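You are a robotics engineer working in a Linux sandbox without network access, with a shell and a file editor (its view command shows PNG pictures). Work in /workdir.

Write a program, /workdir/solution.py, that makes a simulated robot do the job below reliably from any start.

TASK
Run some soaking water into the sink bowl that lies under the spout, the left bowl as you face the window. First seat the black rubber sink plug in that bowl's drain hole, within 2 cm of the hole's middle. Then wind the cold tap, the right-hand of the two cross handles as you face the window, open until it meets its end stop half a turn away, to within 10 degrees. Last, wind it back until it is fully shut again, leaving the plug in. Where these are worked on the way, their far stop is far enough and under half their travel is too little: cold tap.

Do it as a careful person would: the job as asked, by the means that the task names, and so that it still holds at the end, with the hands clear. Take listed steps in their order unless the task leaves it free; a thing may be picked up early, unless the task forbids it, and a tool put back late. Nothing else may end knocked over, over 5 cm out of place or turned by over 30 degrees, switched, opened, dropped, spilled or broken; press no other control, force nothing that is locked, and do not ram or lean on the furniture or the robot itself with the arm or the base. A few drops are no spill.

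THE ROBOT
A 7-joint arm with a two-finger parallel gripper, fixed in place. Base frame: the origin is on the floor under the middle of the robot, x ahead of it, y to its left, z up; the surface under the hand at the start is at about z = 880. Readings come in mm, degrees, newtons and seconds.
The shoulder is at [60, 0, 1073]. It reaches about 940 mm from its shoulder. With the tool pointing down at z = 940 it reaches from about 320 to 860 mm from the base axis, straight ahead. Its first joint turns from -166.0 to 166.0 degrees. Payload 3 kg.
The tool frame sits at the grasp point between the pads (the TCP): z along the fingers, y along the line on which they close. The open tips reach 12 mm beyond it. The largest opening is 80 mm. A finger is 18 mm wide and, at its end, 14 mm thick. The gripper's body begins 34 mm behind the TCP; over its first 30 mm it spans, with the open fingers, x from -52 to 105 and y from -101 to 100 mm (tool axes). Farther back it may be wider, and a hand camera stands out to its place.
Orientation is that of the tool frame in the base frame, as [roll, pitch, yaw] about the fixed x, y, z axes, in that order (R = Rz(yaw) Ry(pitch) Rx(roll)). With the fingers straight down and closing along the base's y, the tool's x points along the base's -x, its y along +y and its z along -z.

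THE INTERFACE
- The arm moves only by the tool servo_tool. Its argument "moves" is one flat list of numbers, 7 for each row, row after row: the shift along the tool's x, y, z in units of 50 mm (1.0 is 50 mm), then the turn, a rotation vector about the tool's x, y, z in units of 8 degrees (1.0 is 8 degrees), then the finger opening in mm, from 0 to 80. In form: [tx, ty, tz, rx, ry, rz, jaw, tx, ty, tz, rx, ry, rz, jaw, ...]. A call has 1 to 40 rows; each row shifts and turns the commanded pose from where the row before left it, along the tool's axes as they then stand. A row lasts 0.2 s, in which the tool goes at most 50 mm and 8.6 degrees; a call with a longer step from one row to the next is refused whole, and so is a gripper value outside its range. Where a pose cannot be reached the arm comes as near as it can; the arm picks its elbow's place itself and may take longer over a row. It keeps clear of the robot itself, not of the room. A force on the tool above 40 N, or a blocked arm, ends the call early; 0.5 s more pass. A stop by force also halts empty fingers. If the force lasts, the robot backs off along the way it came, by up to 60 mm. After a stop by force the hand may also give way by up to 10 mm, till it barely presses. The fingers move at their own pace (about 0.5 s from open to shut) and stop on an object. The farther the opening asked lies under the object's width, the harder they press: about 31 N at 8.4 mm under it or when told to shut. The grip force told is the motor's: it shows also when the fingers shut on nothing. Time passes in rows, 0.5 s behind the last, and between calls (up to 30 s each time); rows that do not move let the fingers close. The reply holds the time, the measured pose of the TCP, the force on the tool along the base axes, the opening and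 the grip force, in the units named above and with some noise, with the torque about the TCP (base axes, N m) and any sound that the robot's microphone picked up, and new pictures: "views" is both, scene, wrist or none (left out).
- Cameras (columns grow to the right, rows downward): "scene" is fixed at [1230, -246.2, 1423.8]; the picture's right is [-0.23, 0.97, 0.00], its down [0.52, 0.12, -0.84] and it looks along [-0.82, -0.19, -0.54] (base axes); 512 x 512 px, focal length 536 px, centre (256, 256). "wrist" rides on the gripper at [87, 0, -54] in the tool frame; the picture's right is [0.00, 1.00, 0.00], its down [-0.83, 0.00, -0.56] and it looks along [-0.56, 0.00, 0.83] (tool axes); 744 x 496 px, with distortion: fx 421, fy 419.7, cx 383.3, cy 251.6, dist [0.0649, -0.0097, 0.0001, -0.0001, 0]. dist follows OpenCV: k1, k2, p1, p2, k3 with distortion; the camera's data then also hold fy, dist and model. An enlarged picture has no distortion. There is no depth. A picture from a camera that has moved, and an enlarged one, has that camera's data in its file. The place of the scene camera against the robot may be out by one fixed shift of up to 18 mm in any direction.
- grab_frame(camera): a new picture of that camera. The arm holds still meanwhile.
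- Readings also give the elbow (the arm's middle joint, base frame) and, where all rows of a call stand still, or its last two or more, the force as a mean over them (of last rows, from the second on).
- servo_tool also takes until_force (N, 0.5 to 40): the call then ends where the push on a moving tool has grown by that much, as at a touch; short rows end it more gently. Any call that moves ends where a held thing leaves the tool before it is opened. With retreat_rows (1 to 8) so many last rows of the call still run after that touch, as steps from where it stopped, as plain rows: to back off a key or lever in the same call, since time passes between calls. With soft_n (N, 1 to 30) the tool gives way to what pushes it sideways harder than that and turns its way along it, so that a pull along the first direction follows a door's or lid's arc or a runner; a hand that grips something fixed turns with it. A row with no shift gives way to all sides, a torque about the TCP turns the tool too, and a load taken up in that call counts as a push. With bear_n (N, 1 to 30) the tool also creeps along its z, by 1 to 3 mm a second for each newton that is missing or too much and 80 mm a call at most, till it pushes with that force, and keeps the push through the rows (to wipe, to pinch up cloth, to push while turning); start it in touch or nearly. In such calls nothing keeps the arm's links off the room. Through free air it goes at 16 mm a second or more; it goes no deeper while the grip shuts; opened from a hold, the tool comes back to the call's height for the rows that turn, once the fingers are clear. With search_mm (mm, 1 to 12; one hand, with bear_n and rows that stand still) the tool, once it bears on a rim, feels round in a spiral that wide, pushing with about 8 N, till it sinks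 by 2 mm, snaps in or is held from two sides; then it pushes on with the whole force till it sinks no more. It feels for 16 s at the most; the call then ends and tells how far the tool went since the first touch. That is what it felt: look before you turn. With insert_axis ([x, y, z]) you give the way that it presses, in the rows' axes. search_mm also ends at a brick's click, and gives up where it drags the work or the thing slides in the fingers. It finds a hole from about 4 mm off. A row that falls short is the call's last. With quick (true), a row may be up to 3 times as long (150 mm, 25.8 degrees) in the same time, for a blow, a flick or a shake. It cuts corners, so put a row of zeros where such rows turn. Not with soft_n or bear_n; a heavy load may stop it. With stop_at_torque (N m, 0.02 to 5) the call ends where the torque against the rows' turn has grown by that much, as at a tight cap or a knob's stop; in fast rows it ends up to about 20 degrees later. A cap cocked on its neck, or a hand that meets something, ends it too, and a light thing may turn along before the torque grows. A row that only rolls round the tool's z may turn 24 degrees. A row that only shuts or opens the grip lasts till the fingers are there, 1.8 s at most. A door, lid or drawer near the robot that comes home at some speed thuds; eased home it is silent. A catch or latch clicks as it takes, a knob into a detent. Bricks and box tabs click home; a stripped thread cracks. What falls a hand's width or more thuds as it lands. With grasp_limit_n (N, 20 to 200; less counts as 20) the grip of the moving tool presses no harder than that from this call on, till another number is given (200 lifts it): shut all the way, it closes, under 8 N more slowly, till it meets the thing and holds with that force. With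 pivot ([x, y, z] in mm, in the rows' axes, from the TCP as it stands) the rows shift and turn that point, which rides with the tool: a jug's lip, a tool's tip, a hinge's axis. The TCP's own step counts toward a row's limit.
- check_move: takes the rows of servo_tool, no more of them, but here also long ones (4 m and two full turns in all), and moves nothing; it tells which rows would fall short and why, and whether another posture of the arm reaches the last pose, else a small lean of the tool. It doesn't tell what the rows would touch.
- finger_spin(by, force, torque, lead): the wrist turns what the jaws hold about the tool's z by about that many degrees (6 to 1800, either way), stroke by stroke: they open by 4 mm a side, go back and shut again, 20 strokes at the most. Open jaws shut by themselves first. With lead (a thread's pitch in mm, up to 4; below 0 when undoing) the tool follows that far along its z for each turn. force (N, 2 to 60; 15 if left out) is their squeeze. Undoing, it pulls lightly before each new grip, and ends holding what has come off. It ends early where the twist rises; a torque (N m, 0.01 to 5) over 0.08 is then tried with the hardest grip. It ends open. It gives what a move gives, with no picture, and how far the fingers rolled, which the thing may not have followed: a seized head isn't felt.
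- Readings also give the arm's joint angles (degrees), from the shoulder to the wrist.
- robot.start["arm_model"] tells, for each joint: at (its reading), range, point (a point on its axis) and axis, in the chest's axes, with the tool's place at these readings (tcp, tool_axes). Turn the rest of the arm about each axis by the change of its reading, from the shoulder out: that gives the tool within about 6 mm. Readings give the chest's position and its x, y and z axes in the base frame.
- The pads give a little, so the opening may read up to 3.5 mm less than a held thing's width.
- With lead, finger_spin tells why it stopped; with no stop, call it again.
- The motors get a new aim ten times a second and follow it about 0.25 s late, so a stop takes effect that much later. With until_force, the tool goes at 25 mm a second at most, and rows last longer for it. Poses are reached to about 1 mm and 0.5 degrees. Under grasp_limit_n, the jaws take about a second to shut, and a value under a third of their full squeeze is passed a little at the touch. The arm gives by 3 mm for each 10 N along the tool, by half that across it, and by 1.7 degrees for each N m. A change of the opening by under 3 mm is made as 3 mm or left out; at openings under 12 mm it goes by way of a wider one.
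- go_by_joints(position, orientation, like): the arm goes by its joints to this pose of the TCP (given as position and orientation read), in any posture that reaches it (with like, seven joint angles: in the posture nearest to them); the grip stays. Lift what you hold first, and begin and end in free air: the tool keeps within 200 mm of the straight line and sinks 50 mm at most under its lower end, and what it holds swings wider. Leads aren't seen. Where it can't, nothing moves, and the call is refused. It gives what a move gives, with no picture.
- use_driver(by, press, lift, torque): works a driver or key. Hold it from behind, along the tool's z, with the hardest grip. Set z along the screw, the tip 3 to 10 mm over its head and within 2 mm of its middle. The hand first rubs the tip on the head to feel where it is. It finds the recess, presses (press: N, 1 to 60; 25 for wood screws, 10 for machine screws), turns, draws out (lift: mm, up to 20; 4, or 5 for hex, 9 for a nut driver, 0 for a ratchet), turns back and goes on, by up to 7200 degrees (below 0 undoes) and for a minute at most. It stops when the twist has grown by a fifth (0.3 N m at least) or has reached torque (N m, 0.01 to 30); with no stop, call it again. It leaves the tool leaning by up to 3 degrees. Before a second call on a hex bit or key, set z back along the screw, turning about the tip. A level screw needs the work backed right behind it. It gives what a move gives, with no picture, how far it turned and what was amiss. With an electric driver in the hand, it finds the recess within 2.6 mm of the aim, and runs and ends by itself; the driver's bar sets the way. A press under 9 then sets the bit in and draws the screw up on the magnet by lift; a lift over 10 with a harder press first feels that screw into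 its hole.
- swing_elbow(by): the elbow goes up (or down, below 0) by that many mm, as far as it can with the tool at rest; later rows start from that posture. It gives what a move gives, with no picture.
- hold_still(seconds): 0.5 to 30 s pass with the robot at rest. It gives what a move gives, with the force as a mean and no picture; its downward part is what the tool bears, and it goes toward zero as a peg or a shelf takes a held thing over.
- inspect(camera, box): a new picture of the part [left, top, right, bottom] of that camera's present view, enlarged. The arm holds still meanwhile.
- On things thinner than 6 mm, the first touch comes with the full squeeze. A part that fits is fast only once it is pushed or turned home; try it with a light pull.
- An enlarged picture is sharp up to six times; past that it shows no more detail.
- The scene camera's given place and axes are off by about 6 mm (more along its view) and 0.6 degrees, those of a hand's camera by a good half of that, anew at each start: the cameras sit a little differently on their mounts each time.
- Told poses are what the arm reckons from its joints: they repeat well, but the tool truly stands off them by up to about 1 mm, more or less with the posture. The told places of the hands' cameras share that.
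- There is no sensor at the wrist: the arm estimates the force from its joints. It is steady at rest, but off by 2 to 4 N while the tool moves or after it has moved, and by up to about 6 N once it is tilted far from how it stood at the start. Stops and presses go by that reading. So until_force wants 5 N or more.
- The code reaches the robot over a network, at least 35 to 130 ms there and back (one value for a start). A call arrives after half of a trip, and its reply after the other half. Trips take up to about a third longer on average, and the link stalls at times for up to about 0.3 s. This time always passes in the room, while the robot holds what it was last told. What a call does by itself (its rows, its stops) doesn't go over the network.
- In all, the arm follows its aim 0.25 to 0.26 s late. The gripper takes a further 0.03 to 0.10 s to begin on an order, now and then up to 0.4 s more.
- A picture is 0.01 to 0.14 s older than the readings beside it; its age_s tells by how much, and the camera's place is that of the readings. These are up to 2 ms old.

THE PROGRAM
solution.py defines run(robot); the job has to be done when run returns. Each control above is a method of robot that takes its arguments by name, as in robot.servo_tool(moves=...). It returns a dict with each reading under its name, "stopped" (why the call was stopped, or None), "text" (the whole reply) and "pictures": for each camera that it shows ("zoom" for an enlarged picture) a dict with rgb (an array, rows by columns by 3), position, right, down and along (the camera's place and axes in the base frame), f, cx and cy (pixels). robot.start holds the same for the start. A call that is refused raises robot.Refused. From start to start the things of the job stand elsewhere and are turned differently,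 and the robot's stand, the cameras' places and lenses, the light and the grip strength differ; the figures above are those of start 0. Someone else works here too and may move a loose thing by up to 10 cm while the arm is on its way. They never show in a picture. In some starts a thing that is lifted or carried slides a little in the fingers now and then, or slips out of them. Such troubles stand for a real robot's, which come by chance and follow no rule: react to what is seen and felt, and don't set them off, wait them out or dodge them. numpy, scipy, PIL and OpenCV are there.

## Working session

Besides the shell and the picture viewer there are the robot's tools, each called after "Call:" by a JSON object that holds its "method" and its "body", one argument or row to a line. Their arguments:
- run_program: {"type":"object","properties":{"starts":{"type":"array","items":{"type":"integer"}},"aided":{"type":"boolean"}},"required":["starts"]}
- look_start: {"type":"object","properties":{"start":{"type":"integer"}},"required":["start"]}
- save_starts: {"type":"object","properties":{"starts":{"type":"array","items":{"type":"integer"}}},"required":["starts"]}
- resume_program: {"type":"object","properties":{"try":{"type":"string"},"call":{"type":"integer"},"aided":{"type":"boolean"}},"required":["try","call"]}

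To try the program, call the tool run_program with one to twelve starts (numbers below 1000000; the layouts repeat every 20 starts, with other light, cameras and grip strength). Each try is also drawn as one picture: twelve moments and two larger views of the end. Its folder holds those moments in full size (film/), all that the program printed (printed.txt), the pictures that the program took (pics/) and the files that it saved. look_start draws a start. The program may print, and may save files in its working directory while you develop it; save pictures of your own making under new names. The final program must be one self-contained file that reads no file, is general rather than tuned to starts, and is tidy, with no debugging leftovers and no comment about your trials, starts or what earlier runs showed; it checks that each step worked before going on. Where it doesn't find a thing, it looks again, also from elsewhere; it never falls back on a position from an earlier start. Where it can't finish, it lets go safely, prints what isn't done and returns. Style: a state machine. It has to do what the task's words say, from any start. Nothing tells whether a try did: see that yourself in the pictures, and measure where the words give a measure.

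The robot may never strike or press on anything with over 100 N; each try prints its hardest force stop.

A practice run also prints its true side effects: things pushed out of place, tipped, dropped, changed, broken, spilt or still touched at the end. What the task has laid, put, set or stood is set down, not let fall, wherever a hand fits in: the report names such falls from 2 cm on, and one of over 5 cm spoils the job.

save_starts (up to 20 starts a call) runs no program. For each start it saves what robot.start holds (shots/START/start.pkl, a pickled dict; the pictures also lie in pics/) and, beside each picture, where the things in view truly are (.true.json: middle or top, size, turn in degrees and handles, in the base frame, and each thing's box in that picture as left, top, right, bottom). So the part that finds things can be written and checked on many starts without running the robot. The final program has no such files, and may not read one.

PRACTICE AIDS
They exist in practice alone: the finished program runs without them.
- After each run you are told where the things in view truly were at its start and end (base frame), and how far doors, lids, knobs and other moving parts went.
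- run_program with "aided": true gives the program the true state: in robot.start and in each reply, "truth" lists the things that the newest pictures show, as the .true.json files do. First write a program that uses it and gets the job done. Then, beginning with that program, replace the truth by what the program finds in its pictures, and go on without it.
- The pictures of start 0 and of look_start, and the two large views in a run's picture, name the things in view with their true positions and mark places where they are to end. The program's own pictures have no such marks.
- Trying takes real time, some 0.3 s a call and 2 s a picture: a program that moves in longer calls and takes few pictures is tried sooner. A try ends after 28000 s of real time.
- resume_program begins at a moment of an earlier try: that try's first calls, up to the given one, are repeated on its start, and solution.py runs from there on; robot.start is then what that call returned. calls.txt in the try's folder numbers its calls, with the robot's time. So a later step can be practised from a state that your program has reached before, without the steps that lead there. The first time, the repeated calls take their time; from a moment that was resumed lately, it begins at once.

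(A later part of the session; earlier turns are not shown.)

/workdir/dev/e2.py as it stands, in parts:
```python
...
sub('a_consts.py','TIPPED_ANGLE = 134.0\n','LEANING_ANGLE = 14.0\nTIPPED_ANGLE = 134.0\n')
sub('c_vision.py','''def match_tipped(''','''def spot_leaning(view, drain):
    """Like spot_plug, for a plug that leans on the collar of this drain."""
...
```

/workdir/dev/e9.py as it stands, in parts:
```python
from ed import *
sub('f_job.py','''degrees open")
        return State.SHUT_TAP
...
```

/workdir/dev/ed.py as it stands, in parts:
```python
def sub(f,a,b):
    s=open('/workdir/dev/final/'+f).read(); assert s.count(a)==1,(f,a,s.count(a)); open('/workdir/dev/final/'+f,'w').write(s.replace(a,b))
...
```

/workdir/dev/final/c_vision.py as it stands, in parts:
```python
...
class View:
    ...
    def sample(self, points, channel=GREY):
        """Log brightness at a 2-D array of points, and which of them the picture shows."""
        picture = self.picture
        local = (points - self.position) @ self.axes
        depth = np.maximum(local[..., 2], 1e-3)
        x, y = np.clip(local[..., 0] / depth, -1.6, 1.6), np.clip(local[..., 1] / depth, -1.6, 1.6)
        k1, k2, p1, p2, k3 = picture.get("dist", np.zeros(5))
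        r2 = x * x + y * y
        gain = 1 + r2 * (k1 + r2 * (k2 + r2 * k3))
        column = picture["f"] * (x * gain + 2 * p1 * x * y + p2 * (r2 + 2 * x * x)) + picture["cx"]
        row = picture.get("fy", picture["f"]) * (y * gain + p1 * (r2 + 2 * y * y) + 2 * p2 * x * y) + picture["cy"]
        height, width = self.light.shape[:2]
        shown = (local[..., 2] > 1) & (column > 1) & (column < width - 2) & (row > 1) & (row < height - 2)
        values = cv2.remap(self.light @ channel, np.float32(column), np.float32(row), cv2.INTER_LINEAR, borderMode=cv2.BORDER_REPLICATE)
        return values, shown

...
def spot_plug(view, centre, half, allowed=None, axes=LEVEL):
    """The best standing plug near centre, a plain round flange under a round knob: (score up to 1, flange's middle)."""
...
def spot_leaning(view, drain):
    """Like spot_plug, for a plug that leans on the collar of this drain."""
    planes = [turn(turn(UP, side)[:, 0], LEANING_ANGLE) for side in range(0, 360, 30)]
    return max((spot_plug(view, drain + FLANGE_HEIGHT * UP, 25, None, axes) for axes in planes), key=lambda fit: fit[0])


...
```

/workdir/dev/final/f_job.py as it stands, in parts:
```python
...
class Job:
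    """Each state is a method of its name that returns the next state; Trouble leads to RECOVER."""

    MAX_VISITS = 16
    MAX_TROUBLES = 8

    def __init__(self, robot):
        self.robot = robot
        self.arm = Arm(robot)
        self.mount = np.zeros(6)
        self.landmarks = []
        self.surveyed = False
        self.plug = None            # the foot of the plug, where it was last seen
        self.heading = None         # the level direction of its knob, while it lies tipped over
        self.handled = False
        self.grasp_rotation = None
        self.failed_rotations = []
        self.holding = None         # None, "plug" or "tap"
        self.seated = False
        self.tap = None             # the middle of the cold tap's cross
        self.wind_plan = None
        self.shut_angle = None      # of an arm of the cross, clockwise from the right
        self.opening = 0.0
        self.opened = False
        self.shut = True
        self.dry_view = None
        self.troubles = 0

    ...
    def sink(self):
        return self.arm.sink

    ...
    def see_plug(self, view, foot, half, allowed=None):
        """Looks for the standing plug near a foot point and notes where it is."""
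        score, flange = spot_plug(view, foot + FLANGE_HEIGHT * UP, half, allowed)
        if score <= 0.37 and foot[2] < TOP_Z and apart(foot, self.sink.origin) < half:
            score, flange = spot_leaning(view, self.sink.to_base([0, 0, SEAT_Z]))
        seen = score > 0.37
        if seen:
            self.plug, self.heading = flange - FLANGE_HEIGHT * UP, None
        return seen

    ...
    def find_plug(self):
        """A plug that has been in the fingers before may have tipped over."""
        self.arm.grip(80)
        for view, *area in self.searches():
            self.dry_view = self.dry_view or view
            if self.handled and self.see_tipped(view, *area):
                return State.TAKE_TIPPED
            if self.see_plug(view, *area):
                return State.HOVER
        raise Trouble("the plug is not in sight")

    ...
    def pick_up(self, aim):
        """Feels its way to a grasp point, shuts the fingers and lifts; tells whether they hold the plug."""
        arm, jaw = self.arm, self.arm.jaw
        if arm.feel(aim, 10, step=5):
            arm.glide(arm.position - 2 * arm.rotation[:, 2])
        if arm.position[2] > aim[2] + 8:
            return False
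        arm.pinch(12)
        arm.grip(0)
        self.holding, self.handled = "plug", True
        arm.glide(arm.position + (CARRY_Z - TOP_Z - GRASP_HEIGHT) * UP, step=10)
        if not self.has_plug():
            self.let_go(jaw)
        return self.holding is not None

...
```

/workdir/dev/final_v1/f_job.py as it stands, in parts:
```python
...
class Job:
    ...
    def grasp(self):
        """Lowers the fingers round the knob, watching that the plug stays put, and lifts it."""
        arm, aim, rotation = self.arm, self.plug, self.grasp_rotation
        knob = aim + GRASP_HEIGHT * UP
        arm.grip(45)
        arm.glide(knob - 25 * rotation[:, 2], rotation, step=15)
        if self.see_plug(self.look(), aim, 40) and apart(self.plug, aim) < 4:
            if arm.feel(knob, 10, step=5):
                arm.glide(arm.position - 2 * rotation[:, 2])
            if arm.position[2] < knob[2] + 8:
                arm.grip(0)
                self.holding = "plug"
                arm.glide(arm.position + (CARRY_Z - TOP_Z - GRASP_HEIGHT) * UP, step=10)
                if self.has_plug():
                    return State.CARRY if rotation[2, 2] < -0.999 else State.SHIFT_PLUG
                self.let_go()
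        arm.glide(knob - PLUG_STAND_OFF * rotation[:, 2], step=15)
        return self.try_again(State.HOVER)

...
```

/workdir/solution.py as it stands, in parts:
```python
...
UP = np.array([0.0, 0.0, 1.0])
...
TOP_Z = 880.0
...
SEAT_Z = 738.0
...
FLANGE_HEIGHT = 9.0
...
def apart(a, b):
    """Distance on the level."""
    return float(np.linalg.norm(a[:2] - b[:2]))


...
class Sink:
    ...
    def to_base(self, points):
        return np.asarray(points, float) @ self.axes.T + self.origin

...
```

```bash
cd /workdir/dev; cat > e10.py <<'EOF'
from ed import *
sub('f_job.py','        self.wind_plan = None\n','')
sub('f_job.py','''        arm, jaw = self.arm, self.arm.jaw
''','''        arm, jaw = self.arm, self.arm.jaw
        self.handled = True
''')
sub('f_job.py','self.holding, self.handled = "plug", True','self.holding = "plug"')
sub('f_job.py','A plug that has been in the fingers before may have tipped over.','A plug that the fingers have been at before may have tipped over.')
sub('c_vision.py','''cv2.remap(self.light @ channel, np.float32(column), np.float32(row), cv2.INTER_LINEAR, borderMode=cv2.BORDER_REPLICATE)''',
'''cv2.remap(self.light @ channel, np.float32(column), np.float32(row), cv2.INTER_LINEAR,
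                           borderMode=cv2.BORDER_REPLICATE)''')
sub('f_job.py','''        score, flange = spot_plug(view, foot + FLANGE_HEIGHT * UP, half, allowed)
        if score <= 0.37 and foot[2] < TOP_Z and apart(foot, self.sink.origin) < half:
            score, flange = spot_leaning(view, self.sink.to_base([0, 0, SEAT_Z]))
        seen = score > 0.37
''','''        score, flange = spot_plug(view, foot + FLANGE_HEIGHT * UP, half, allowed)
        if score < self.PLUG_SCORE and foot[2] < TOP_Z and apart(foot, self.sink.origin) < half:
            score, flange = spot_leaning(view, self.sink.to_base([0, 0, SEAT_Z]))
        seen = score >= self.PLUG_SCORE
''')
sub('f_job.py','    MAX_TROUBLES = 8\n','    MAX_TROUBLES = 8\n    PLUG_SCORE = 0.37\n')
EOF
python e10.py; ./build.sh; cp -r final final_v3; md5sum ../solution.py; tail -5 ../solution.py
```

```text
 1230  7123 57261 ../solution.py
ad45dca8f26cd14dae7d29a4b3840bd0  ../solution.py
        return State.FIND_TAP if self.seated else self.try_again(State.FIND_PLUG)


def run(robot):
    Job(robot).run()
```

Call:
{"method": "run_program", "body": {
  "starts": [140,141,142,143,144,145,146,147,148,149]
}}

```text
start 140: the program ran to its end; ended at 153 s after 78 calls; force stops 0; side effects: none; picture: runs/026_start140/film.png
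truly, at the start (base frame, mm): sink plug middle [317.0, -328.0, 895.0], turned -36.0 degrees; left bowl plug hole top [734.0, -363.0, 738.0], turned -135.0 degrees; cold tap middle [642.0, -596.0, 1049.0], turned to 0.0 degrees (shut 0.0, open 180.0)
truly, at the end (base frame, mm): sink plug middle [735.0, -364.0, 753.0], turned -6.0 degrees; left bowl plug hole top [734.0, -363.0, 738.0], turned -135.0 degrees; cold tap middle [642.0, -596.0, 1049.0], turned to 0.0 degrees (shut 0.0, open 180.0)
truly, parts that move: cold tap turns from 0 (shut) to 180 (open) degrees: 0 at the start, 0 to 180 on the way, 0 at the end; swivel spout turns from 0 (shut) to 104 (open) degrees: 0 at the start, 0 to 0 on the way, 0 at the end; hot tap turns from 0 (shut) to 180 (open) degrees: 0 at the start, 0 to 0 on the way, 0 at the end
The cold tap met its stop after 180 degrees.
Done: the plug is seated, and the cold tap was opened to its stop and shut again.

start 141: the program ran to its end; ended at 150 s after 75 calls; force stops 0; side effects: none; picture: runs/026_start141/film.png
truly, at the start (base frame, mm): sink plug middle [218.0, -344.0, 895.0], turned 167.0 degrees; left bowl plug hole top [212.0, -726.0, 738.0], turned -180.0 degrees; cold tap middle [-18.0, -826.0, 1049.0], turned to 0.0 degrees (shut 0.0, open 180.0)
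truly, at the end (base frame, mm): sink plug middle [211.0, -725.0, 753.0], turned 135.0 degrees; left bowl plug hole top [212.0, -726.0, 738.0], turned -180.0 degrees; cold tap middle [-18.0, -826.0, 1049.0], turned to 0.0 degrees (shut 0.0, open 180.0)
truly, parts that move: cold tap turns from 0 (shut) to 180 (open) degrees: 0 at the start, 0 to 180 on the way, 0 at the end; swivel spout turns from 0 (shut) to 104 (open) degrees: 0 at the start, 0 to 0 on the way, 0 at the end; hot tap turns from 0 (shut) to 180 (open) degrees: 0 at the start, 0 to 0 on the way, 0 at the end
The cold tap met its stop after 180 degrees.
Done: the plug is seated, and the cold tap was opened to its stop and shut again.

start 142: the program ran to its end; ended at 151 s after 77 calls; force stops 0; side effects: none; picture: runs/026_start142/film.png
truly, at the start (base frame, mm): sink plug middle [118.0, -427.0, 895.0], turned 146.0 degrees; left bowl plug hole top [262.0, -726.0, 738.0], turned -180.0 degrees; cold tap middle [32.0, -826.0, 1049.0], turned to 0.0 degrees (shut 0.0, open 180.0); swivel spout middle [197.0, -828.0, 1215.0], turned to 0.0 degrees (shut 0.0, open 104.0)
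truly, at the end (base frame, mm): sink plug middle [264.0, -728.0, 753.0], turned 151.0 degrees; left bowl plug hole top [262.0, -726.0, 738.0], turned -180.0 degrees; cold tap middle [32.0, -826.0, 1049.0], turned to 0.0 degrees (shut 0.0, open 180.0)
truly, parts that move: cold tap turns from 0 (shut) to 180 (open) degrees: 0 at the start, 0 to 0 on the way, 0 at the end; swivel spout turns from 0 (shut) to 104 (open) degrees: 0 at the start, 0 to 0 on the way, 0 at the end; hot tap turns from 0 (shut) to 180 (open) degrees: 0 at the start, 0 to 0 on the way, 0 at the end
The cold tap met its stop after 180 degrees.
Done: the plug is seated, and the cold tap was opened to its stop and shut again.

start 143: the program ran to its end; ended at 160 s after 81 calls; force stops 0; side effects: none; picture: runs/026_start143/film.png
truly, at the start (base frame, mm): sink plug middle [197.0, -402.0, 895.0], turned -11.0 degrees; left bowl plug hole top [699.0, -328.0, 738.0], turned -135.0 degrees; cold tap middle [606.0, -561.0, 1049.0], turned to 0.0 degrees (shut 0.0, open 180.0)
truly, at the end (base frame, mm): sink plug middle [699.0, -327.0, 753.0], turned 39.0 degrees; left bowl plug hole top [699.0, -328.0, 738.0], turned -135.0 degrees; cold tap middle [606.0, -561.0, 1049.0], turned to 0.0 degrees (shut 0.0, open 180.0)
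truly, parts that move: cold tap turns from 0 (shut) to 180 (open) degrees: 0 at the start, 0 to 0 on the way, 0 at the end; swivel spout turns from 0 (shut) to 104 (open) degrees: 0 at the start, 0 to 0 on the way, 0 at the end; hot tap turns from 0 (shut) to 180 (open) degrees: 0 at the start, 0 to 0 on the way, 0 at the end
The cold tap met its stop after 180 degrees.
Done: the plug is seated, and the cold tap was opened to its stop and shut again.

start 144: the program ran to its end; ended at 150 s after 75 calls; force stops 0; side effects: none; picture: runs/026_start144/film.png
truly, at the start (base frame, mm): sink plug middle [113.0, -380.0, 895.0], turned -23.0 degrees; left bowl plug hole top [212.0, -726.0, 738.0], turned -180.0 degrees; cold tap middle [-18.0, -826.0, 1049.0], turned to 0.0 degrees (shut 0.0, open 180.0)
truly, at the end (base frame, mm): sink plug middle [212.0, -727.0, 753.0], turned -7.0 degrees; left bowl plug hole top [212.0, -726.0, 738.0], turned -180.0 degrees; cold tap middle [-18.0, -826.0, 1049.0], turned to 0.0 degrees (shut 0.0, open 180.0)
truly, parts that move: cold tap turns from 0 (shut) to 180 (open) degrees: 0 at the start, 0 to 179.9 on the way, 0 at the end; swivel spout turns from 0 (shut) to 104 (open) degrees: 0 at the start, 0 to 0 on the way, 0 at the end; hot tap turns from 0 (shut) to 180 (open) degrees: 0 at the start, 0 to 0 on the way, 0 at the end
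The cold tap met its stop after 180 degrees.
Done: the plug is seated, and the cold tap was opened to its stop and shut again.

start 145: the program ran to its end; ended at 199 s after 93 calls; force stops 0; side effects: none; picture: runs/026_start145/film.png
truly, at the start (base frame, mm): sink plug middle [265.0, 181.0, 895.0], turned -30.0 degrees; left bowl plug hole top [726.0, 312.0, 738.0], turned -90.0 degrees; cold tap middle [826.0, 82.0, 1049.0], turned to 0.0 degrees (shut 0.0, open 180.0); swivel spout middle [828.0, 247.0, 1215.0], turned to 0.0 degrees (shut 0.0, open 104.0); hot tap middle [826.0, 258.0, 1036.0], turned to 0.0 degrees (shut 0.0, open 180.0)
truly, at the end (base frame, mm): sink plug middle [727.0, 312.0, 753.0], turned 165.0 degrees; left bowl plug hole top [726.0, 312.0, 738.0], turned -90.0 degrees; cold tap middle [826.0, 82.0, 1049.0], turned to 0.0 degrees (shut 0.0, open 180.0)
truly, parts that move: cold tap turns from 0 (shut) to 180 (open) degrees: 0 at the start, 0 to 180 on the way, 0 at the end; swivel spout turns from 0 (shut) to 104 (open) degrees: 0 at the start, 0 to 0 on the way, 0 at the end; hot tap turns from 0 (shut) to 180 (open) degrees: 0 at the start, 0 to 0 on the way, 0 at the end
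SHIFT_PLUG: a move was stopped: the held thing left the tool; the commanded pose is now the measured one
The cold tap met its stop after 180 degrees.
Done: the plug is seated, and the cold tap was opened to its stop and shut again.

start 146: the program ran to its end; ended at 169 s after 83 calls; force stops 0; side effects: none; picture: runs/026_start146/film.png
truly, at the start (base frame, mm): sink plug middle [319.0, -116.0, 895.0], turned -74.0 degrees; left bowl plug hole top [726.0, 112.0, 738.0], turned -90.0 degrees; cold tap middle [825.0, -118.0, 1049.0], turned to 0.0 degrees (shut 0.0, open 180.0)
truly, at the end (base frame, mm): sink plug middle [726.0, 113.0, 753.0], turned -81.0 degrees; left bowl plug hole top [726.0, 112.0, 738.0], turned -90.0 degrees; cold tap middle [825.0, -118.0, 1049.0], turned to 0.0 degrees (shut 0.0, open 180.0)
truly, parts that move: cold tap turns from 0 (shut) to 180 (open) degrees: 0 at the start, 0 to 180 on the way, 0 at the end; hot tap turns from 0 (shut) to 180 (open) degrees: 0 at the start, 0 to 0 on the way, 0 at the end; swivel spout turns from 0 (shut) to 104 (open) degrees: 0 at the start, 0 to 0 on the way, 0 at the end
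The cold tap met its stop after 180 degrees.
Done: the plug is seated, and the cold tap was opened to its stop and shut again.

start 147: the program ran to its end; ended at 157 s after 83 calls; force stops 0; side effects: none; picture: runs/026_start147/film.png
truly, at the start (base frame, mm): sink plug middle [532.0, -143.0, 895.0], turned 148.0 degrees; left bowl plug hole top [663.0, -434.0, 738.0], turned -135.0 degrees; cold tap middle [571.0, -667.0, 1049.0], turned to 0.0 degrees (shut 0.0, open 180.0)
truly, at the end (base frame, mm): sink plug middle [664.0, -435.0, 753.0], turned 70.0 degrees; left bowl plug hole top [663.0, -434.0, 738.0], turned -135.0 degrees; cold tap middle [571.0, -667.0, 1049.0], turned to 0.0 degrees (shut 0.0, open 180.0)
truly, parts that move: cold tap turns from 0 (shut) to 180 (open) degrees: 0 at the start, 0 to 180 on the way, 0 at the end; swivel spout turns from 0 (shut) to 104 (open) degrees: 0 at the start, 0 to 0 on the way, 0 at the end; hot tap turns from 0 (shut) to 180 (open) degrees: 0 at the start, 0 to 0 on the way, 0 at the end
The cold tap met its stop after 180 degrees.
Done: the plug is seated, and the cold tap was opened to its stop and shut again.

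start 148: the program ran to its end; ended at 187 s after 87 calls; force stops 0; side effects: none; picture: runs/026_start148/film.png
truly, at the start (base frame, mm): sink plug middle [290.0, -98.0, 895.0], turned 103.0 degrees; left bowl plug hole top [776.0, 62.0, 738.0], turned -90.0 degrees; cold tap middle [875.0, -168.0, 1049.0], turned to 0.0 degrees (shut 0.0, open 180.0); swivel spout middle [878.0, -3.0, 1215.0], turned to 0.0 degrees (shut 0.0, open 104.0)
truly, at the end (base frame, mm): sink plug middle [776.0, 62.0, 753.0], turned 101.0 degrees; left bowl plug hole top [776.0, 62.0, 738.0], turned -90.0 degrees; cold tap middle [875.0, -168.0, 1049.0], turned to 0.0 degrees (shut 0.0, open 180.0)
truly, parts that move: cold tap turns from 0 (shut) to 180 (open) degrees: 0 at the start, 0 to 180 on the way, 0 at the end; swivel spout turns from 0 (shut) to 104 (open) degrees: 0 at the start, 0 to 0 on the way, 0 at the end; hot tap turns from 0 (shut) to 180 (open) degrees: 0 at the start, 0 to 0 on the way, 0 at the end
The cold tap met its stop after 180 degrees.
Done: the plug is seated, and the cold tap was opened to its stop and shut again.

start 149: the program ran to its end; ended at 148 s after 74 calls; force stops 0; side effects: none; picture: runs/026_start149/film.png
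truly, at the start (base frame, mm): sink plug middle [404.0, -36.0, 895.0], turned 42.0 degrees; left bowl plug hole top [726.0, 162.0, 738.0], turned -90.0 degrees; cold tap middle [825.0, -68.0, 1049.0], turned to 0.0 degrees (shut 0.0, open 180.0); swivel spout middle [828.0, 97.0, 1215.0], turned to 0.0 degrees (shut 0.0, open 104.0)
truly, at the end (base frame, mm): sink plug middle [726.0, 163.0, 753.0], turned 71.0 degrees; left bowl plug hole top [726.0, 162.0, 738.0], turned -90.0 degrees; cold tap middle [825.0, -68.0, 1049.0], turned to 0.0 degrees (shut 0.0, open 180.0)
truly, parts that move: cold tap turns from 0 (shut) to 180 (open) degrees: 0 at the start, 0 to 0 on the way, 0 at the end; swivel spout turns from 0 (shut) to 104 (open) degrees: 0 at the start, 0 to 0 on the way, 0 at the end; hot tap turns from 0 (shut) to 180 (open) degrees: 0 at the start, 0 to 0 on the way, 0 at the end
The cold tap met its stop after 180 degrees.
Done: the plug is seated, and the cold tap was opened to its stop and shut again.
```

View /workdir/runs/026_start142/film.png

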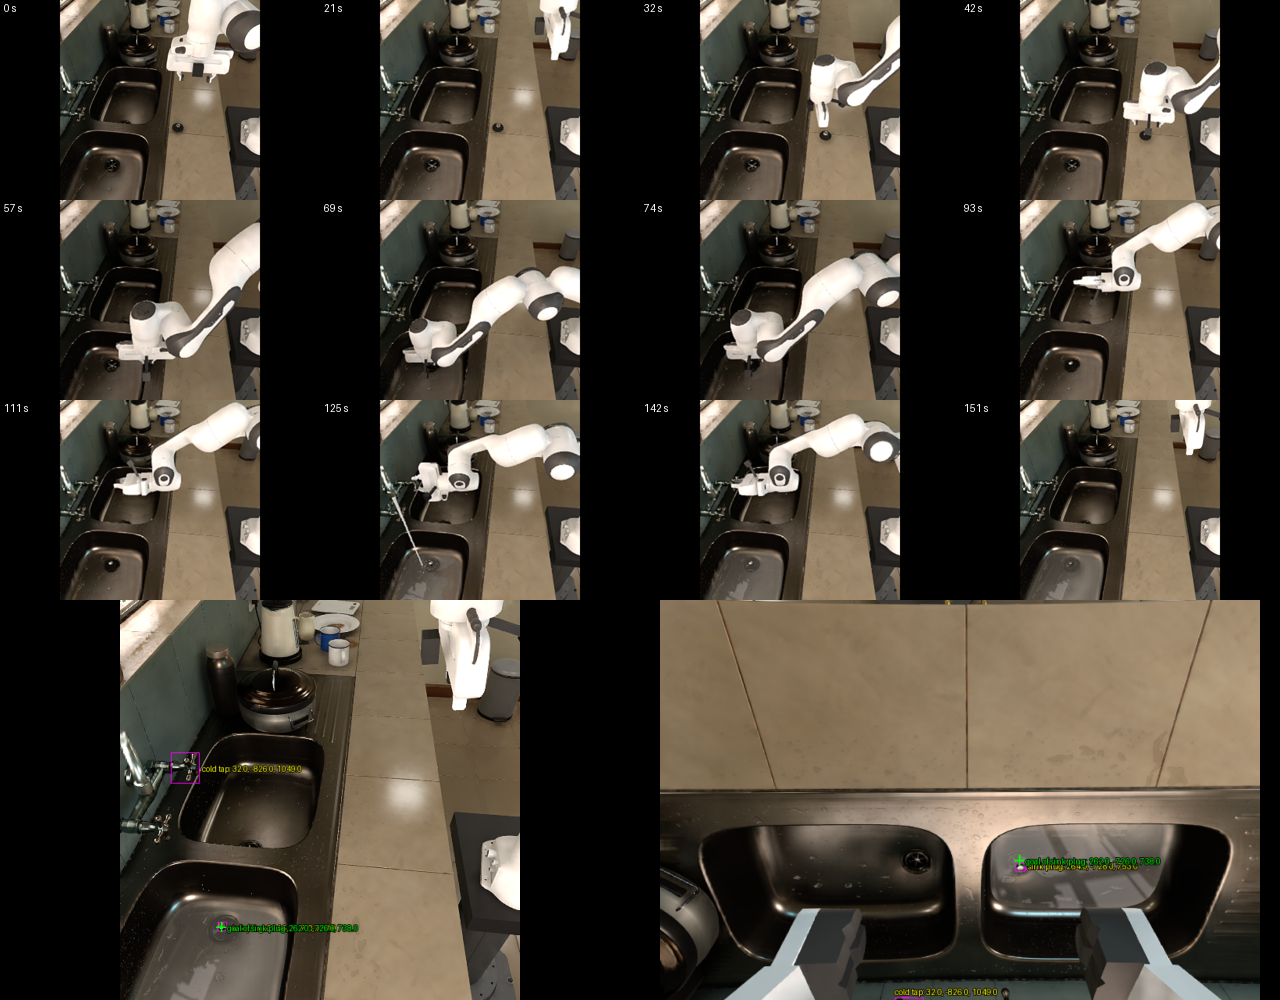

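View /workdir/runs/026_start149/film.png

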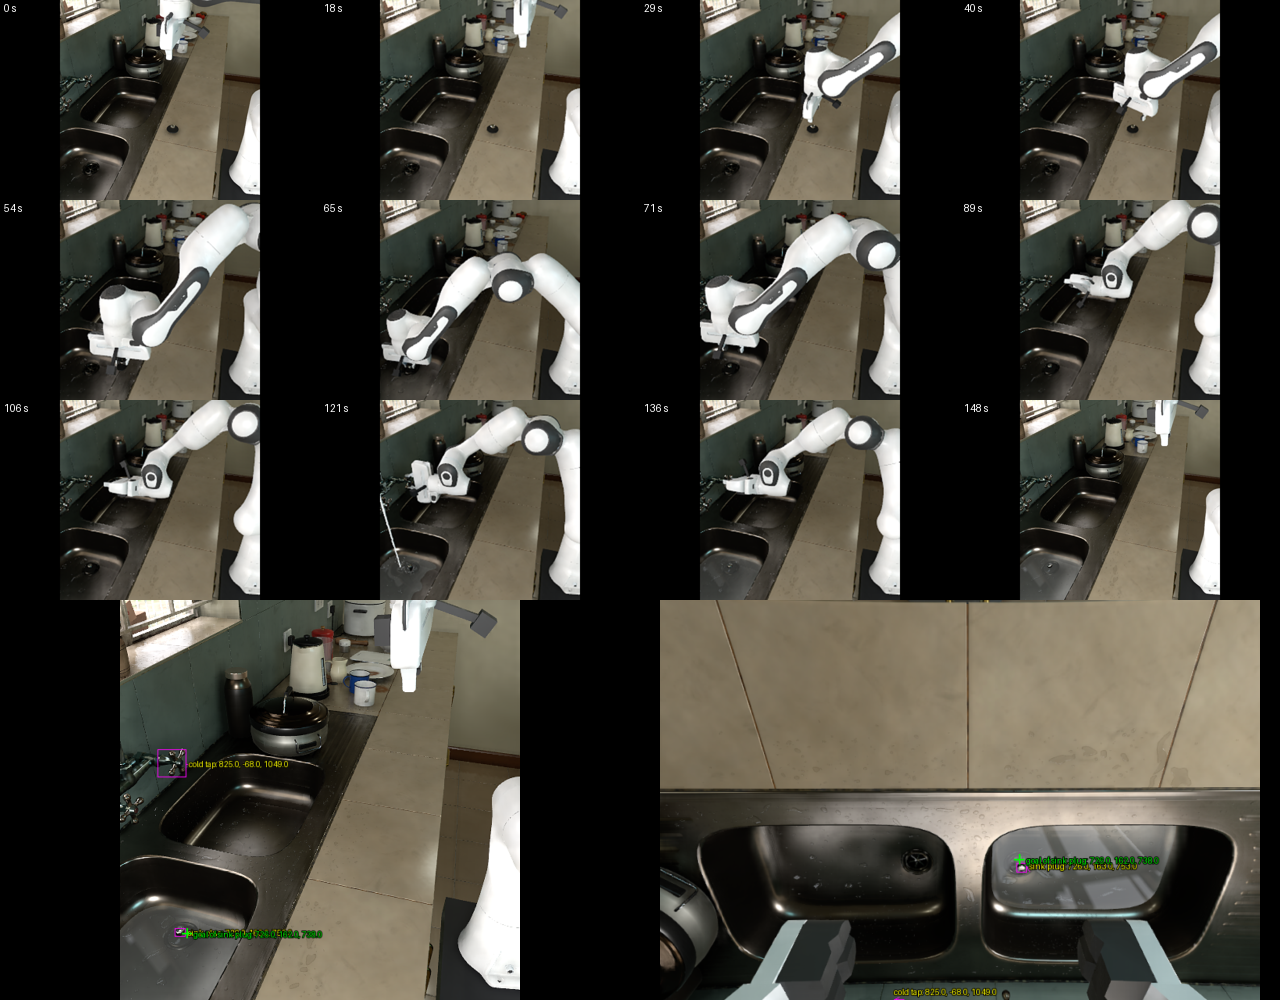

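Call:
{"method": "run_program", "body": {
  "starts": [150,151,152,153,154,155,156,157,158,159]
}}

```text
start 150: the program ran to its end; ended at 151 s after 75 calls; force stops 0; side effects: none; picture: runs/027_start150/film.png
truly, at the start (base frame, mm): sink plug middle [566.0, -119.0, 895.0], turned 0.0 degrees; left bowl plug hole top [699.0, -399.0, 738.0], turned -135.0 degrees; cold tap middle [606.0, -632.0, 1049.0], turned to 0.0 degrees (shut 0.0, open 180.0)
truly, at the end (base frame, mm): sink plug middle [700.0, -398.0, 753.0], turned -9.0 degrees; left bowl plug hole top [699.0, -399.0, 738.0], turned -135.0 degrees; cold tap middle [606.0, -632.0, 1049.0], turned to -0.0 degrees (shut 0.0, open 180.0)
truly, parts that move: cold tap turns from 0 (shut) to 180 (open) degrees: 0 at the start, 0 to 0 on the way, -0 at the end; swivel spout turns from 0 (shut) to 104 (open) degrees: 0 at the start, 0 to 0 on the way, 0 at the end; hot tap turns from 0 (shut) to 180 (open) degrees: 0 at the start, 0 to 0 on the way, 0 at the end
The cold tap met its stop after 180 degrees.
Done: the plug is seated, and the cold tap was opened to its stop and shut again.

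start 151: the program ran to its end; ended at 157 s after 76 calls; force stops 0; side effects: none; picture: runs/027_start151/film.png
truly, at the start (base frame, mm): sink plug middle [305.0, -123.0, 895.0], turned -70.0 degrees; left bowl plug hole top [726.0, 112.0, 738.0], turned -90.0 degrees; cold tap middle [826.0, -118.0, 1049.0], turned to 0.0 degrees (shut 0.0, open 180.0)
truly, at the end (base frame, mm): sink plug middle [726.0, 111.0, 753.0], turned -126.0 degrees; left bowl plug hole top [726.0, 112.0, 738.0], turned -90.0 degrees; cold tap middle [826.0, -118.0, 1049.0], turned to 0.0 degrees (shut 0.0, open 180.0)
truly, parts that move: cold tap turns from 0 (shut) to 180 (open) degrees: 0 at the start, 0 to 180 on the way, 0 at the end; hot tap turns from 0 (shut) to 180 (open) degrees: 0 at the start, 0 to 0 on the way, 0 at the end; swivel spout turns from 0 (shut) to 104 (open) degrees: 0 at the start, 0 to 0 on the way, 0 at the end
The cold tap met its stop after 180 degrees.
Done: the plug is seated, and the cold tap was opened to its stop and shut again.

start 152: the program ran to its end; ended at 156 s after 77 calls; force stops 0; side effects: none; picture: runs/027_start152/film.png
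truly, at the start (base frame, mm): sink plug middle [331.0, 139.0, 895.0], turned -84.0 degrees; left bowl plug hole top [575.0, 593.0, 738.0], turned -45.0 degrees; cold tap middle [808.0, 501.0, 1049.0], turned to 0.0 degrees (shut 0.0, open 180.0)
truly, at the end (base frame, mm): sink plug middle [575.0, 593.0, 753.0], turned -178.0 degrees; left bowl plug hole top [575.0, 593.0, 738.0], turned -45.0 degrees; cold tap middle [808.0, 501.0, 1049.0], turned to 0.0 degrees (shut 0.0, open 180.0)
truly, parts that move: cold tap turns from 0 (shut) to 180 (open) degrees: 0 at the start, 0 to 180 on the way, 0 at the end; hot tap turns from 0 (shut) to 180 (open) degrees: 0 at the start, 0 to 0 on the way, 0 at the end; swivel spout turns from 0 (shut) to 104 (open) degrees: 0 at the start, 0 to 0 on the way, 0 at the end
The cold tap met its stop after 180 degrees.
Done: the plug is seated, and the cold tap was opened to its stop and shut again.

start 153: the program ran to its end; ended at 153 s after 76 calls; force stops 0; side effects: none; picture: runs/027_start153/film.png
truly, at the start (base frame, mm): sink plug middle [286.0, -397.0, 895.0], turned -111.0 degrees; left bowl plug hole top [262.0, -776.0, 738.0], turned 180.0 degrees; cold tap middle [32.0, -876.0, 1049.0], turned to 0.0 degrees (shut 0.0, open 180.0); swivel spout middle [196.0, -878.0, 1215.0], turned to 0.0 degrees (shut 0.0, open 104.0); hot tap middle [208.0, -876.0, 1036.0], turned to 0.0 degrees (shut 0.0, open 180.0)
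truly, at the end (base frame, mm): sink plug middle [261.0, -777.0, 753.0], turned -150.0 degrees; left bowl plug hole top [262.0, -776.0, 738.0], turned 180.0 degrees; cold tap middle [32.0, -876.0, 1049.0], turned to -0.0 degrees (shut 0.0, open 180.0)
truly, parts that move: cold tap turns from 0 (shut) to 180 (open) degrees: 0 at the start, 0 to 0 on the way, -0 at the end; swivel spout turns from 0 (shut) to 104 (open) degrees: 0 at the start, 0 to 0 on the way, 0 at the end; hot tap turns from 0 (shut) to 180 (open) degrees: 0 at the start, 0 to 0 on the way, 0 at the end
The cold tap met its stop after 179 degrees.
Done: the plug is seated, and the cold tap was opened to its stop and shut again.

start 154: the program ran to its end; ended at 206 s after 102 calls; force stops 0; side effects: none; picture: runs/027_start154/film.png
truly, at the start (base frame, mm): sink plug middle [270.0, -130.0, 895.0], turned -165.0 degrees; left bowl plug hole top [699.0, -328.0, 738.0], turned -135.0 degrees; cold tap middle [606.0, -561.0, 1049.0], turned to 0.0 degrees (shut 0.0, open 180.0); swivel spout middle [725.0, -446.0, 1215.0], turned to 0.0 degrees (shut 0.0, open 104.0); hot tap middle [731.0, -437.0, 1036.0], turned to 0.0 degrees (shut 0.0, open 180.0)
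truly, at the end (base frame, mm): sink plug middle [699.0, -328.0, 753.0], turned 136.0 degrees; left bowl plug hole top [699.0, -328.0, 738.0], turned -135.0 degrees; cold tap middle [606.0, -561.0, 1049.0], turned to 0.0 degrees (shut 0.0, open 180.0)
truly, parts that move: cold tap turns from 0 (shut) to 180 (open) degrees: 0 at the start, 0 to 0 on the way, 0 at the end; swivel spout turns from 0 (shut) to 104 (open) degrees: 0 at the start, 0 to 0 on the way, 0 at the end; hot tap turns from 0 (shut) to 180 (open) degrees: 0 at the start, 0 to 0 on the way, 0 at the end
The cold tap met its stop after 179 degrees.
Done: the plug is seated, and the cold tap was opened to its stop and shut again.

start 155: the program ran to its end; ended at 148 s after 76 calls; force stops 0; side effects: none; picture: runs/027_start155/film.png
truly, at the start (base frame, mm): sink plug middle [429.0, -292.0, 895.0], turned 107.0 degrees; left bowl plug hole top [726.0, 112.0, 738.0], turned -90.0 degrees; cold tap middle [825.0, -118.0, 1049.0], turned to 0.0 degrees (shut 0.0, open 180.0); swivel spout middle [828.0, 47.0, 1215.0], turned to 0.0 degrees (shut 0.0, open 104.0); hot tap middle [826.0, 58.0, 1036.0], turned to 0.0 degrees (shut 0.0, open 180.0)
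truly, at the end (base frame, mm): sink plug middle [726.0, 113.0, 753.0], turned 168.0 degrees; left bowl plug hole top [726.0, 112.0, 738.0], turned -90.0 degrees; cold tap middle [825.0, -118.0, 1049.0], turned to 0.0 degrees (shut 0.0, open 180.0)
truly, parts that move: cold tap turns from 0 (shut) to 180 (open) degrees: 0 at the start, 0 to 180 on the way, 0 at the end; swivel spout turns from 0 (shut) to 104 (open) degrees: 0 at the start, 0 to 0 on the way, 0 at the end; hot tap turns from 0 (shut) to 180 (open) degrees: 0 at the start, 0 to 0 on the way, 0 at the end
The cold tap met its stop after 180 degrees.
Done: the plug is seated, and the cold tap was opened to its stop and shut again.

start 156: the program ran to its end; ended at 156 s after 76 calls; force stops 0; side effects: none; picture: runs/027_start156/film.png
truly, at the start (base frame, mm): sink plug middle [335.0, -260.0, 895.0], turned -87.0 degrees; left bowl plug hole top [726.0, 112.0, 738.0], turned -90.0 degrees; cold tap middle [825.0, -118.0, 1049.0], turned to 0.0 degrees (shut 0.0, open 180.0)
truly, at the end (base frame, mm): sink plug middle [728.0, 113.0, 753.0], turned -23.0 degrees; left bowl plug hole top [726.0, 112.0, 738.0], turned -90.0 degrees; cold tap middle [825.0, -118.0, 1049.0], turned to 0.0 degrees (shut 0.0, open 180.0)
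truly, parts that move: cold tap turns from 0 (shut) to 180 (open) degrees: 0 at the start, 0 to 180 on the way, 0 at the end; hot tap turns from 0 (shut) to 180 (open) degrees: 0 at the start, 0 to 0 on the way, 0 at the end; swivel spout turns from 0 (shut) to 104 (open) degrees: 0 at the start, 0 to 0 on the way, 0 at the end
The cold tap met its stop after 180 degrees.
Done: the plug is seated, and the cold tap was opened to its stop and shut again.

start 157: the program ran to its end; ended at 146 s after 76 calls; force stops 0; side effects: none; picture: runs/027_start157/film.png
truly, at the start (base frame, mm): sink plug middle [429.0, -105.0, 895.0], turned 159.0 degrees; left bowl plug hole top [699.0, -328.0, 738.0], turned -135.0 degrees; cold tap middle [606.0, -561.0, 1049.0], turned to 0.0 degrees (shut 0.0, open 180.0)
truly, at the end (base frame, mm): sink plug middle [699.0, -328.0, 753.0], turned 152.0 degrees; left bowl plug hole top [699.0, -328.0, 738.0], turned -135.0 degrees; cold tap middle [606.0, -561.0, 1049.0], turned to 0.0 degrees (shut 0.0, open 180.0)
truly, parts that move: cold tap turns from 0 (shut) to 180 (open) degrees: 0 at the start, 0 to 180 on the way, 0 at the end; hot tap turns from 0 (shut) to 180 (open) degrees: 0 at the start, 0 to 0 on the way, 0 at the end; swivel spout turns from 0 (shut) to 104 (open) degrees: 0 at the start, 0 to 0 on the way, 0 at the end
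The cold tap met its stop after 180 degrees.
Done: the plug is seated, and the cold tap was opened to its stop and shut again.

start 158: the program ran to its end; ended at 158 s after 85 calls; force stops 0; side effects: none; picture: runs/027_start158/film.png
truly, at the start (base frame, mm): sink plug middle [424.0, -136.0, 895.0], turned -146.0 degrees; left bowl plug hole top [726.0, 162.0, 738.0], turned -90.0 degrees; cold tap middle [825.0, -68.0, 1049.0], turned to 0.0 degrees (shut 0.0, open 180.0); swivel spout middle [828.0, 97.0, 1215.0], turned to 0.0 degrees (shut 0.0, open 104.0); hot tap middle [826.0, 108.0, 1036.0], turned to 0.0 degrees (shut 0.0, open 180.0)
truly, at the end (base frame, mm): sink plug middle [728.0, 161.0, 753.0], turned -102.0 degrees; left bowl plug hole top [726.0, 162.0, 738.0], turned -90.0 degrees; cold tap middle [825.0, -68.0, 1049.0], turned to 0.0 degrees (shut 0.0, open 180.0)
truly, parts that move: cold tap turns from 0 (shut) to 180 (open) degrees: 0 at the start, 0 to 180 on the way, 0 at the end; swivel spout turns from 0 (shut) to 104 (open) degrees: 0 at the start, 0 to 0 on the way, 0 at the end; hot tap turns from 0 (shut) to 180 (open) degrees: 0 at the start, 0 to 0 on the way, 0 at the end
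The cold tap met its stop after 180 degrees.
Done: the plug is seated, and the cold tap was opened to its stop and shut again.

start 159: the program ran to its end; ended at 149 s after 76 calls; force stops 0; side effects: none; picture: runs/027_start159/film.png
truly, at the start (base frame, mm): sink plug middle [351.0, -289.0, 895.0], turned -68.0 degrees; left bowl plug hole top [726.0, 12.0, 738.0], turned -90.0 degrees; cold tap middle [825.0, -218.0, 1049.0], turned to 0.0 degrees (shut 0.0, open 180.0)
truly, at the end (base frame, mm): sink plug middle [727.0, 10.0, 753.0], turned -1.0 degrees; left bowl plug hole top [726.0, 12.0, 738.0], turned -90.0 degrees; cold tap middle [825.0, -218.0, 1049.0], turned to -0.0 degrees (shut 0.0, open 180.0)
truly, parts that move: cold tap turns from 0 (shut) to 180 (open) degrees: 0 at the start, 0 to 180 on the way, -0 at the end; hot tap turns from 0 (shut) to 180 (open) degrees: 0 at the start, 0 to 0 on the way, 0 at the end; swivel spout turns from 0 (shut) to 104 (open) degrees: 0 at the start, 0 to 0 on the way, 0 at the end
The cold tap met its stop after 180 degrees.
Done: the plug is seated, and the cold tap was opened to its stop and shut again.
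```

```bash
cd /workdir; md5sum solution.py; ls -d runs/027*; for s in 150 153 154; do echo "== $s"; cat runs/027_start$s/printed.txt; done; echo; cat runs/027_start154/calls.txt | cut -c1-150
```

```text
ad45dca8f26cd14dae7d29a4b3840bd0  solution.py
runs/027_start150
runs/027_start151
runs/027_start152
runs/027_start153
runs/027_start154
runs/027_start155
runs/027_start156
runs/027_start157
runs/027_start158
runs/027_start159
== 150
The cold tap met its stop after 180 degrees.
Done: the plug is seated, and the cold tap was opened to its stop and shut again.
== 153
The cold tap met its stop after 179 degrees.
Done: the plug is seated, and the cold tap was opened to its stop and shut again.
== 154
The cold tap met its stop after 179 degrees.
Done: the plug is seated, and the cold tap was opened to its stop and shut again.

1 11.1 s go_by_joints
2 12.9 s go_by_joints
3 12.9 s grab_frame
4 18.5 s servo_tool
5 19.4 s go_by_joints
6 19.4 s grab_frame
7 32.8 s go_by_joints
8 32.8 s grab_frame
9 34.8 s go_by_joints
10 36.7 s go_by_joints
11 38.6 s go_by_joints
12 38.6 s grab_frame
13 40.3 s go_by_joints
14 42.0 s go_by_joints
15 42.0 s grab_frame
16 43.8 s go_by_joints
17 45.3 s go_by_joints
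18 45.4 s grab_frame
19 54.4 s go_by_joints
20 54.4 s grab_frame
21 55.9 s servo_tool
22 57.3 s servo_tool
23 57.4 s grab_frame
24 59.0 s servo_tool
25 62.0 s servo_tool
26 63.3 s servo_tool
27 64.7 s servo_tool
28 66.7 s go_by_joints
29 68.2 s go_by_joints
30 72.2 s servo_tool
31 73.5 s servo_tool
32 74.9 s servo_tool
33 78.6 s go_by_joints
34 80.5 s go_by_joints
35 80.5 s grab_frame
36 81.8 s servo_tool
37 83.2 s servo_tool
38 83.2 s grab_frame
39 84.6 s servo_tool
40 87.9 s go_by_joints
41 88.0 s grab_frame
42 91.6 s go_by_joints
43 91.6 s grab_frame
44 92.9 s servo_tool
45 94.1 s servo_tool
46 94.1 s grab_frame
47 95.9 s servo_tool
48 98.9 s servo_tool
49 100.3 s servo_tool
50 101.6 s servo_tool
51 103.2 s go_by_joints
52 105.2 s go_by_joints
53 106.4 s go_by_joints
54 108.5 s go_by_joints
55 110.1 s go_by_joints
56 110.1 s grab_frame
57 111.5 s servo_tool
58 112.5 s servo_tool
59 112.6 s grab_frame
60 114.0 s servo_tool
61 117.1 s servo_tool
62 120.2 s servo_tool
63 122.2 s servo_tool
64 123.7 s servo_tool
65 123.8 s grab_frame
66 124.8 s servo_tool
67 126.2 s servo_tool
68 127.9 s servo_tool
69 136.9 s go_by_joints
70 138.8 s go_by_joints
71 140.7 s go_by_joints
72 142.6 s go_by_joints
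73 144.5 s go_by_joints
74 147.1 s go_by_joints
75 147.2 s grab_frame
76 150.4 s go_by_joints
77 152.1 s go_by_joints
78 152.2 s grab_frame
79 154.7 s go_by_joints
80 156.6 s go_by_joints
81 156.7 s grab_frame
82 165.6 s go_by_joints
83 166.9 s servo_tool
84 168.5 s servo_tool
85 170.2 s servo_tool
86 173.8 s servo_tool
87 176.8 s servo_tool
88 179.7 s servo_tool
89 182.7 s servo_tool
90 184.3 s servo_tool
91 187.3 s servo_tool
92 190.2 s servo_tool
93 193.2 s servo_tool
94 194.8 s servo_tool
95 196.2 s servo_tool
96 198.1 s servo_tool
97 198.2 s grab_frame
98 200.7 s go_by_joints
99 202.5 s go_by_joints
100 204.3 s go_by_joints
101 206.2 s go_by_joints
102 206.3 s grab_frame
```

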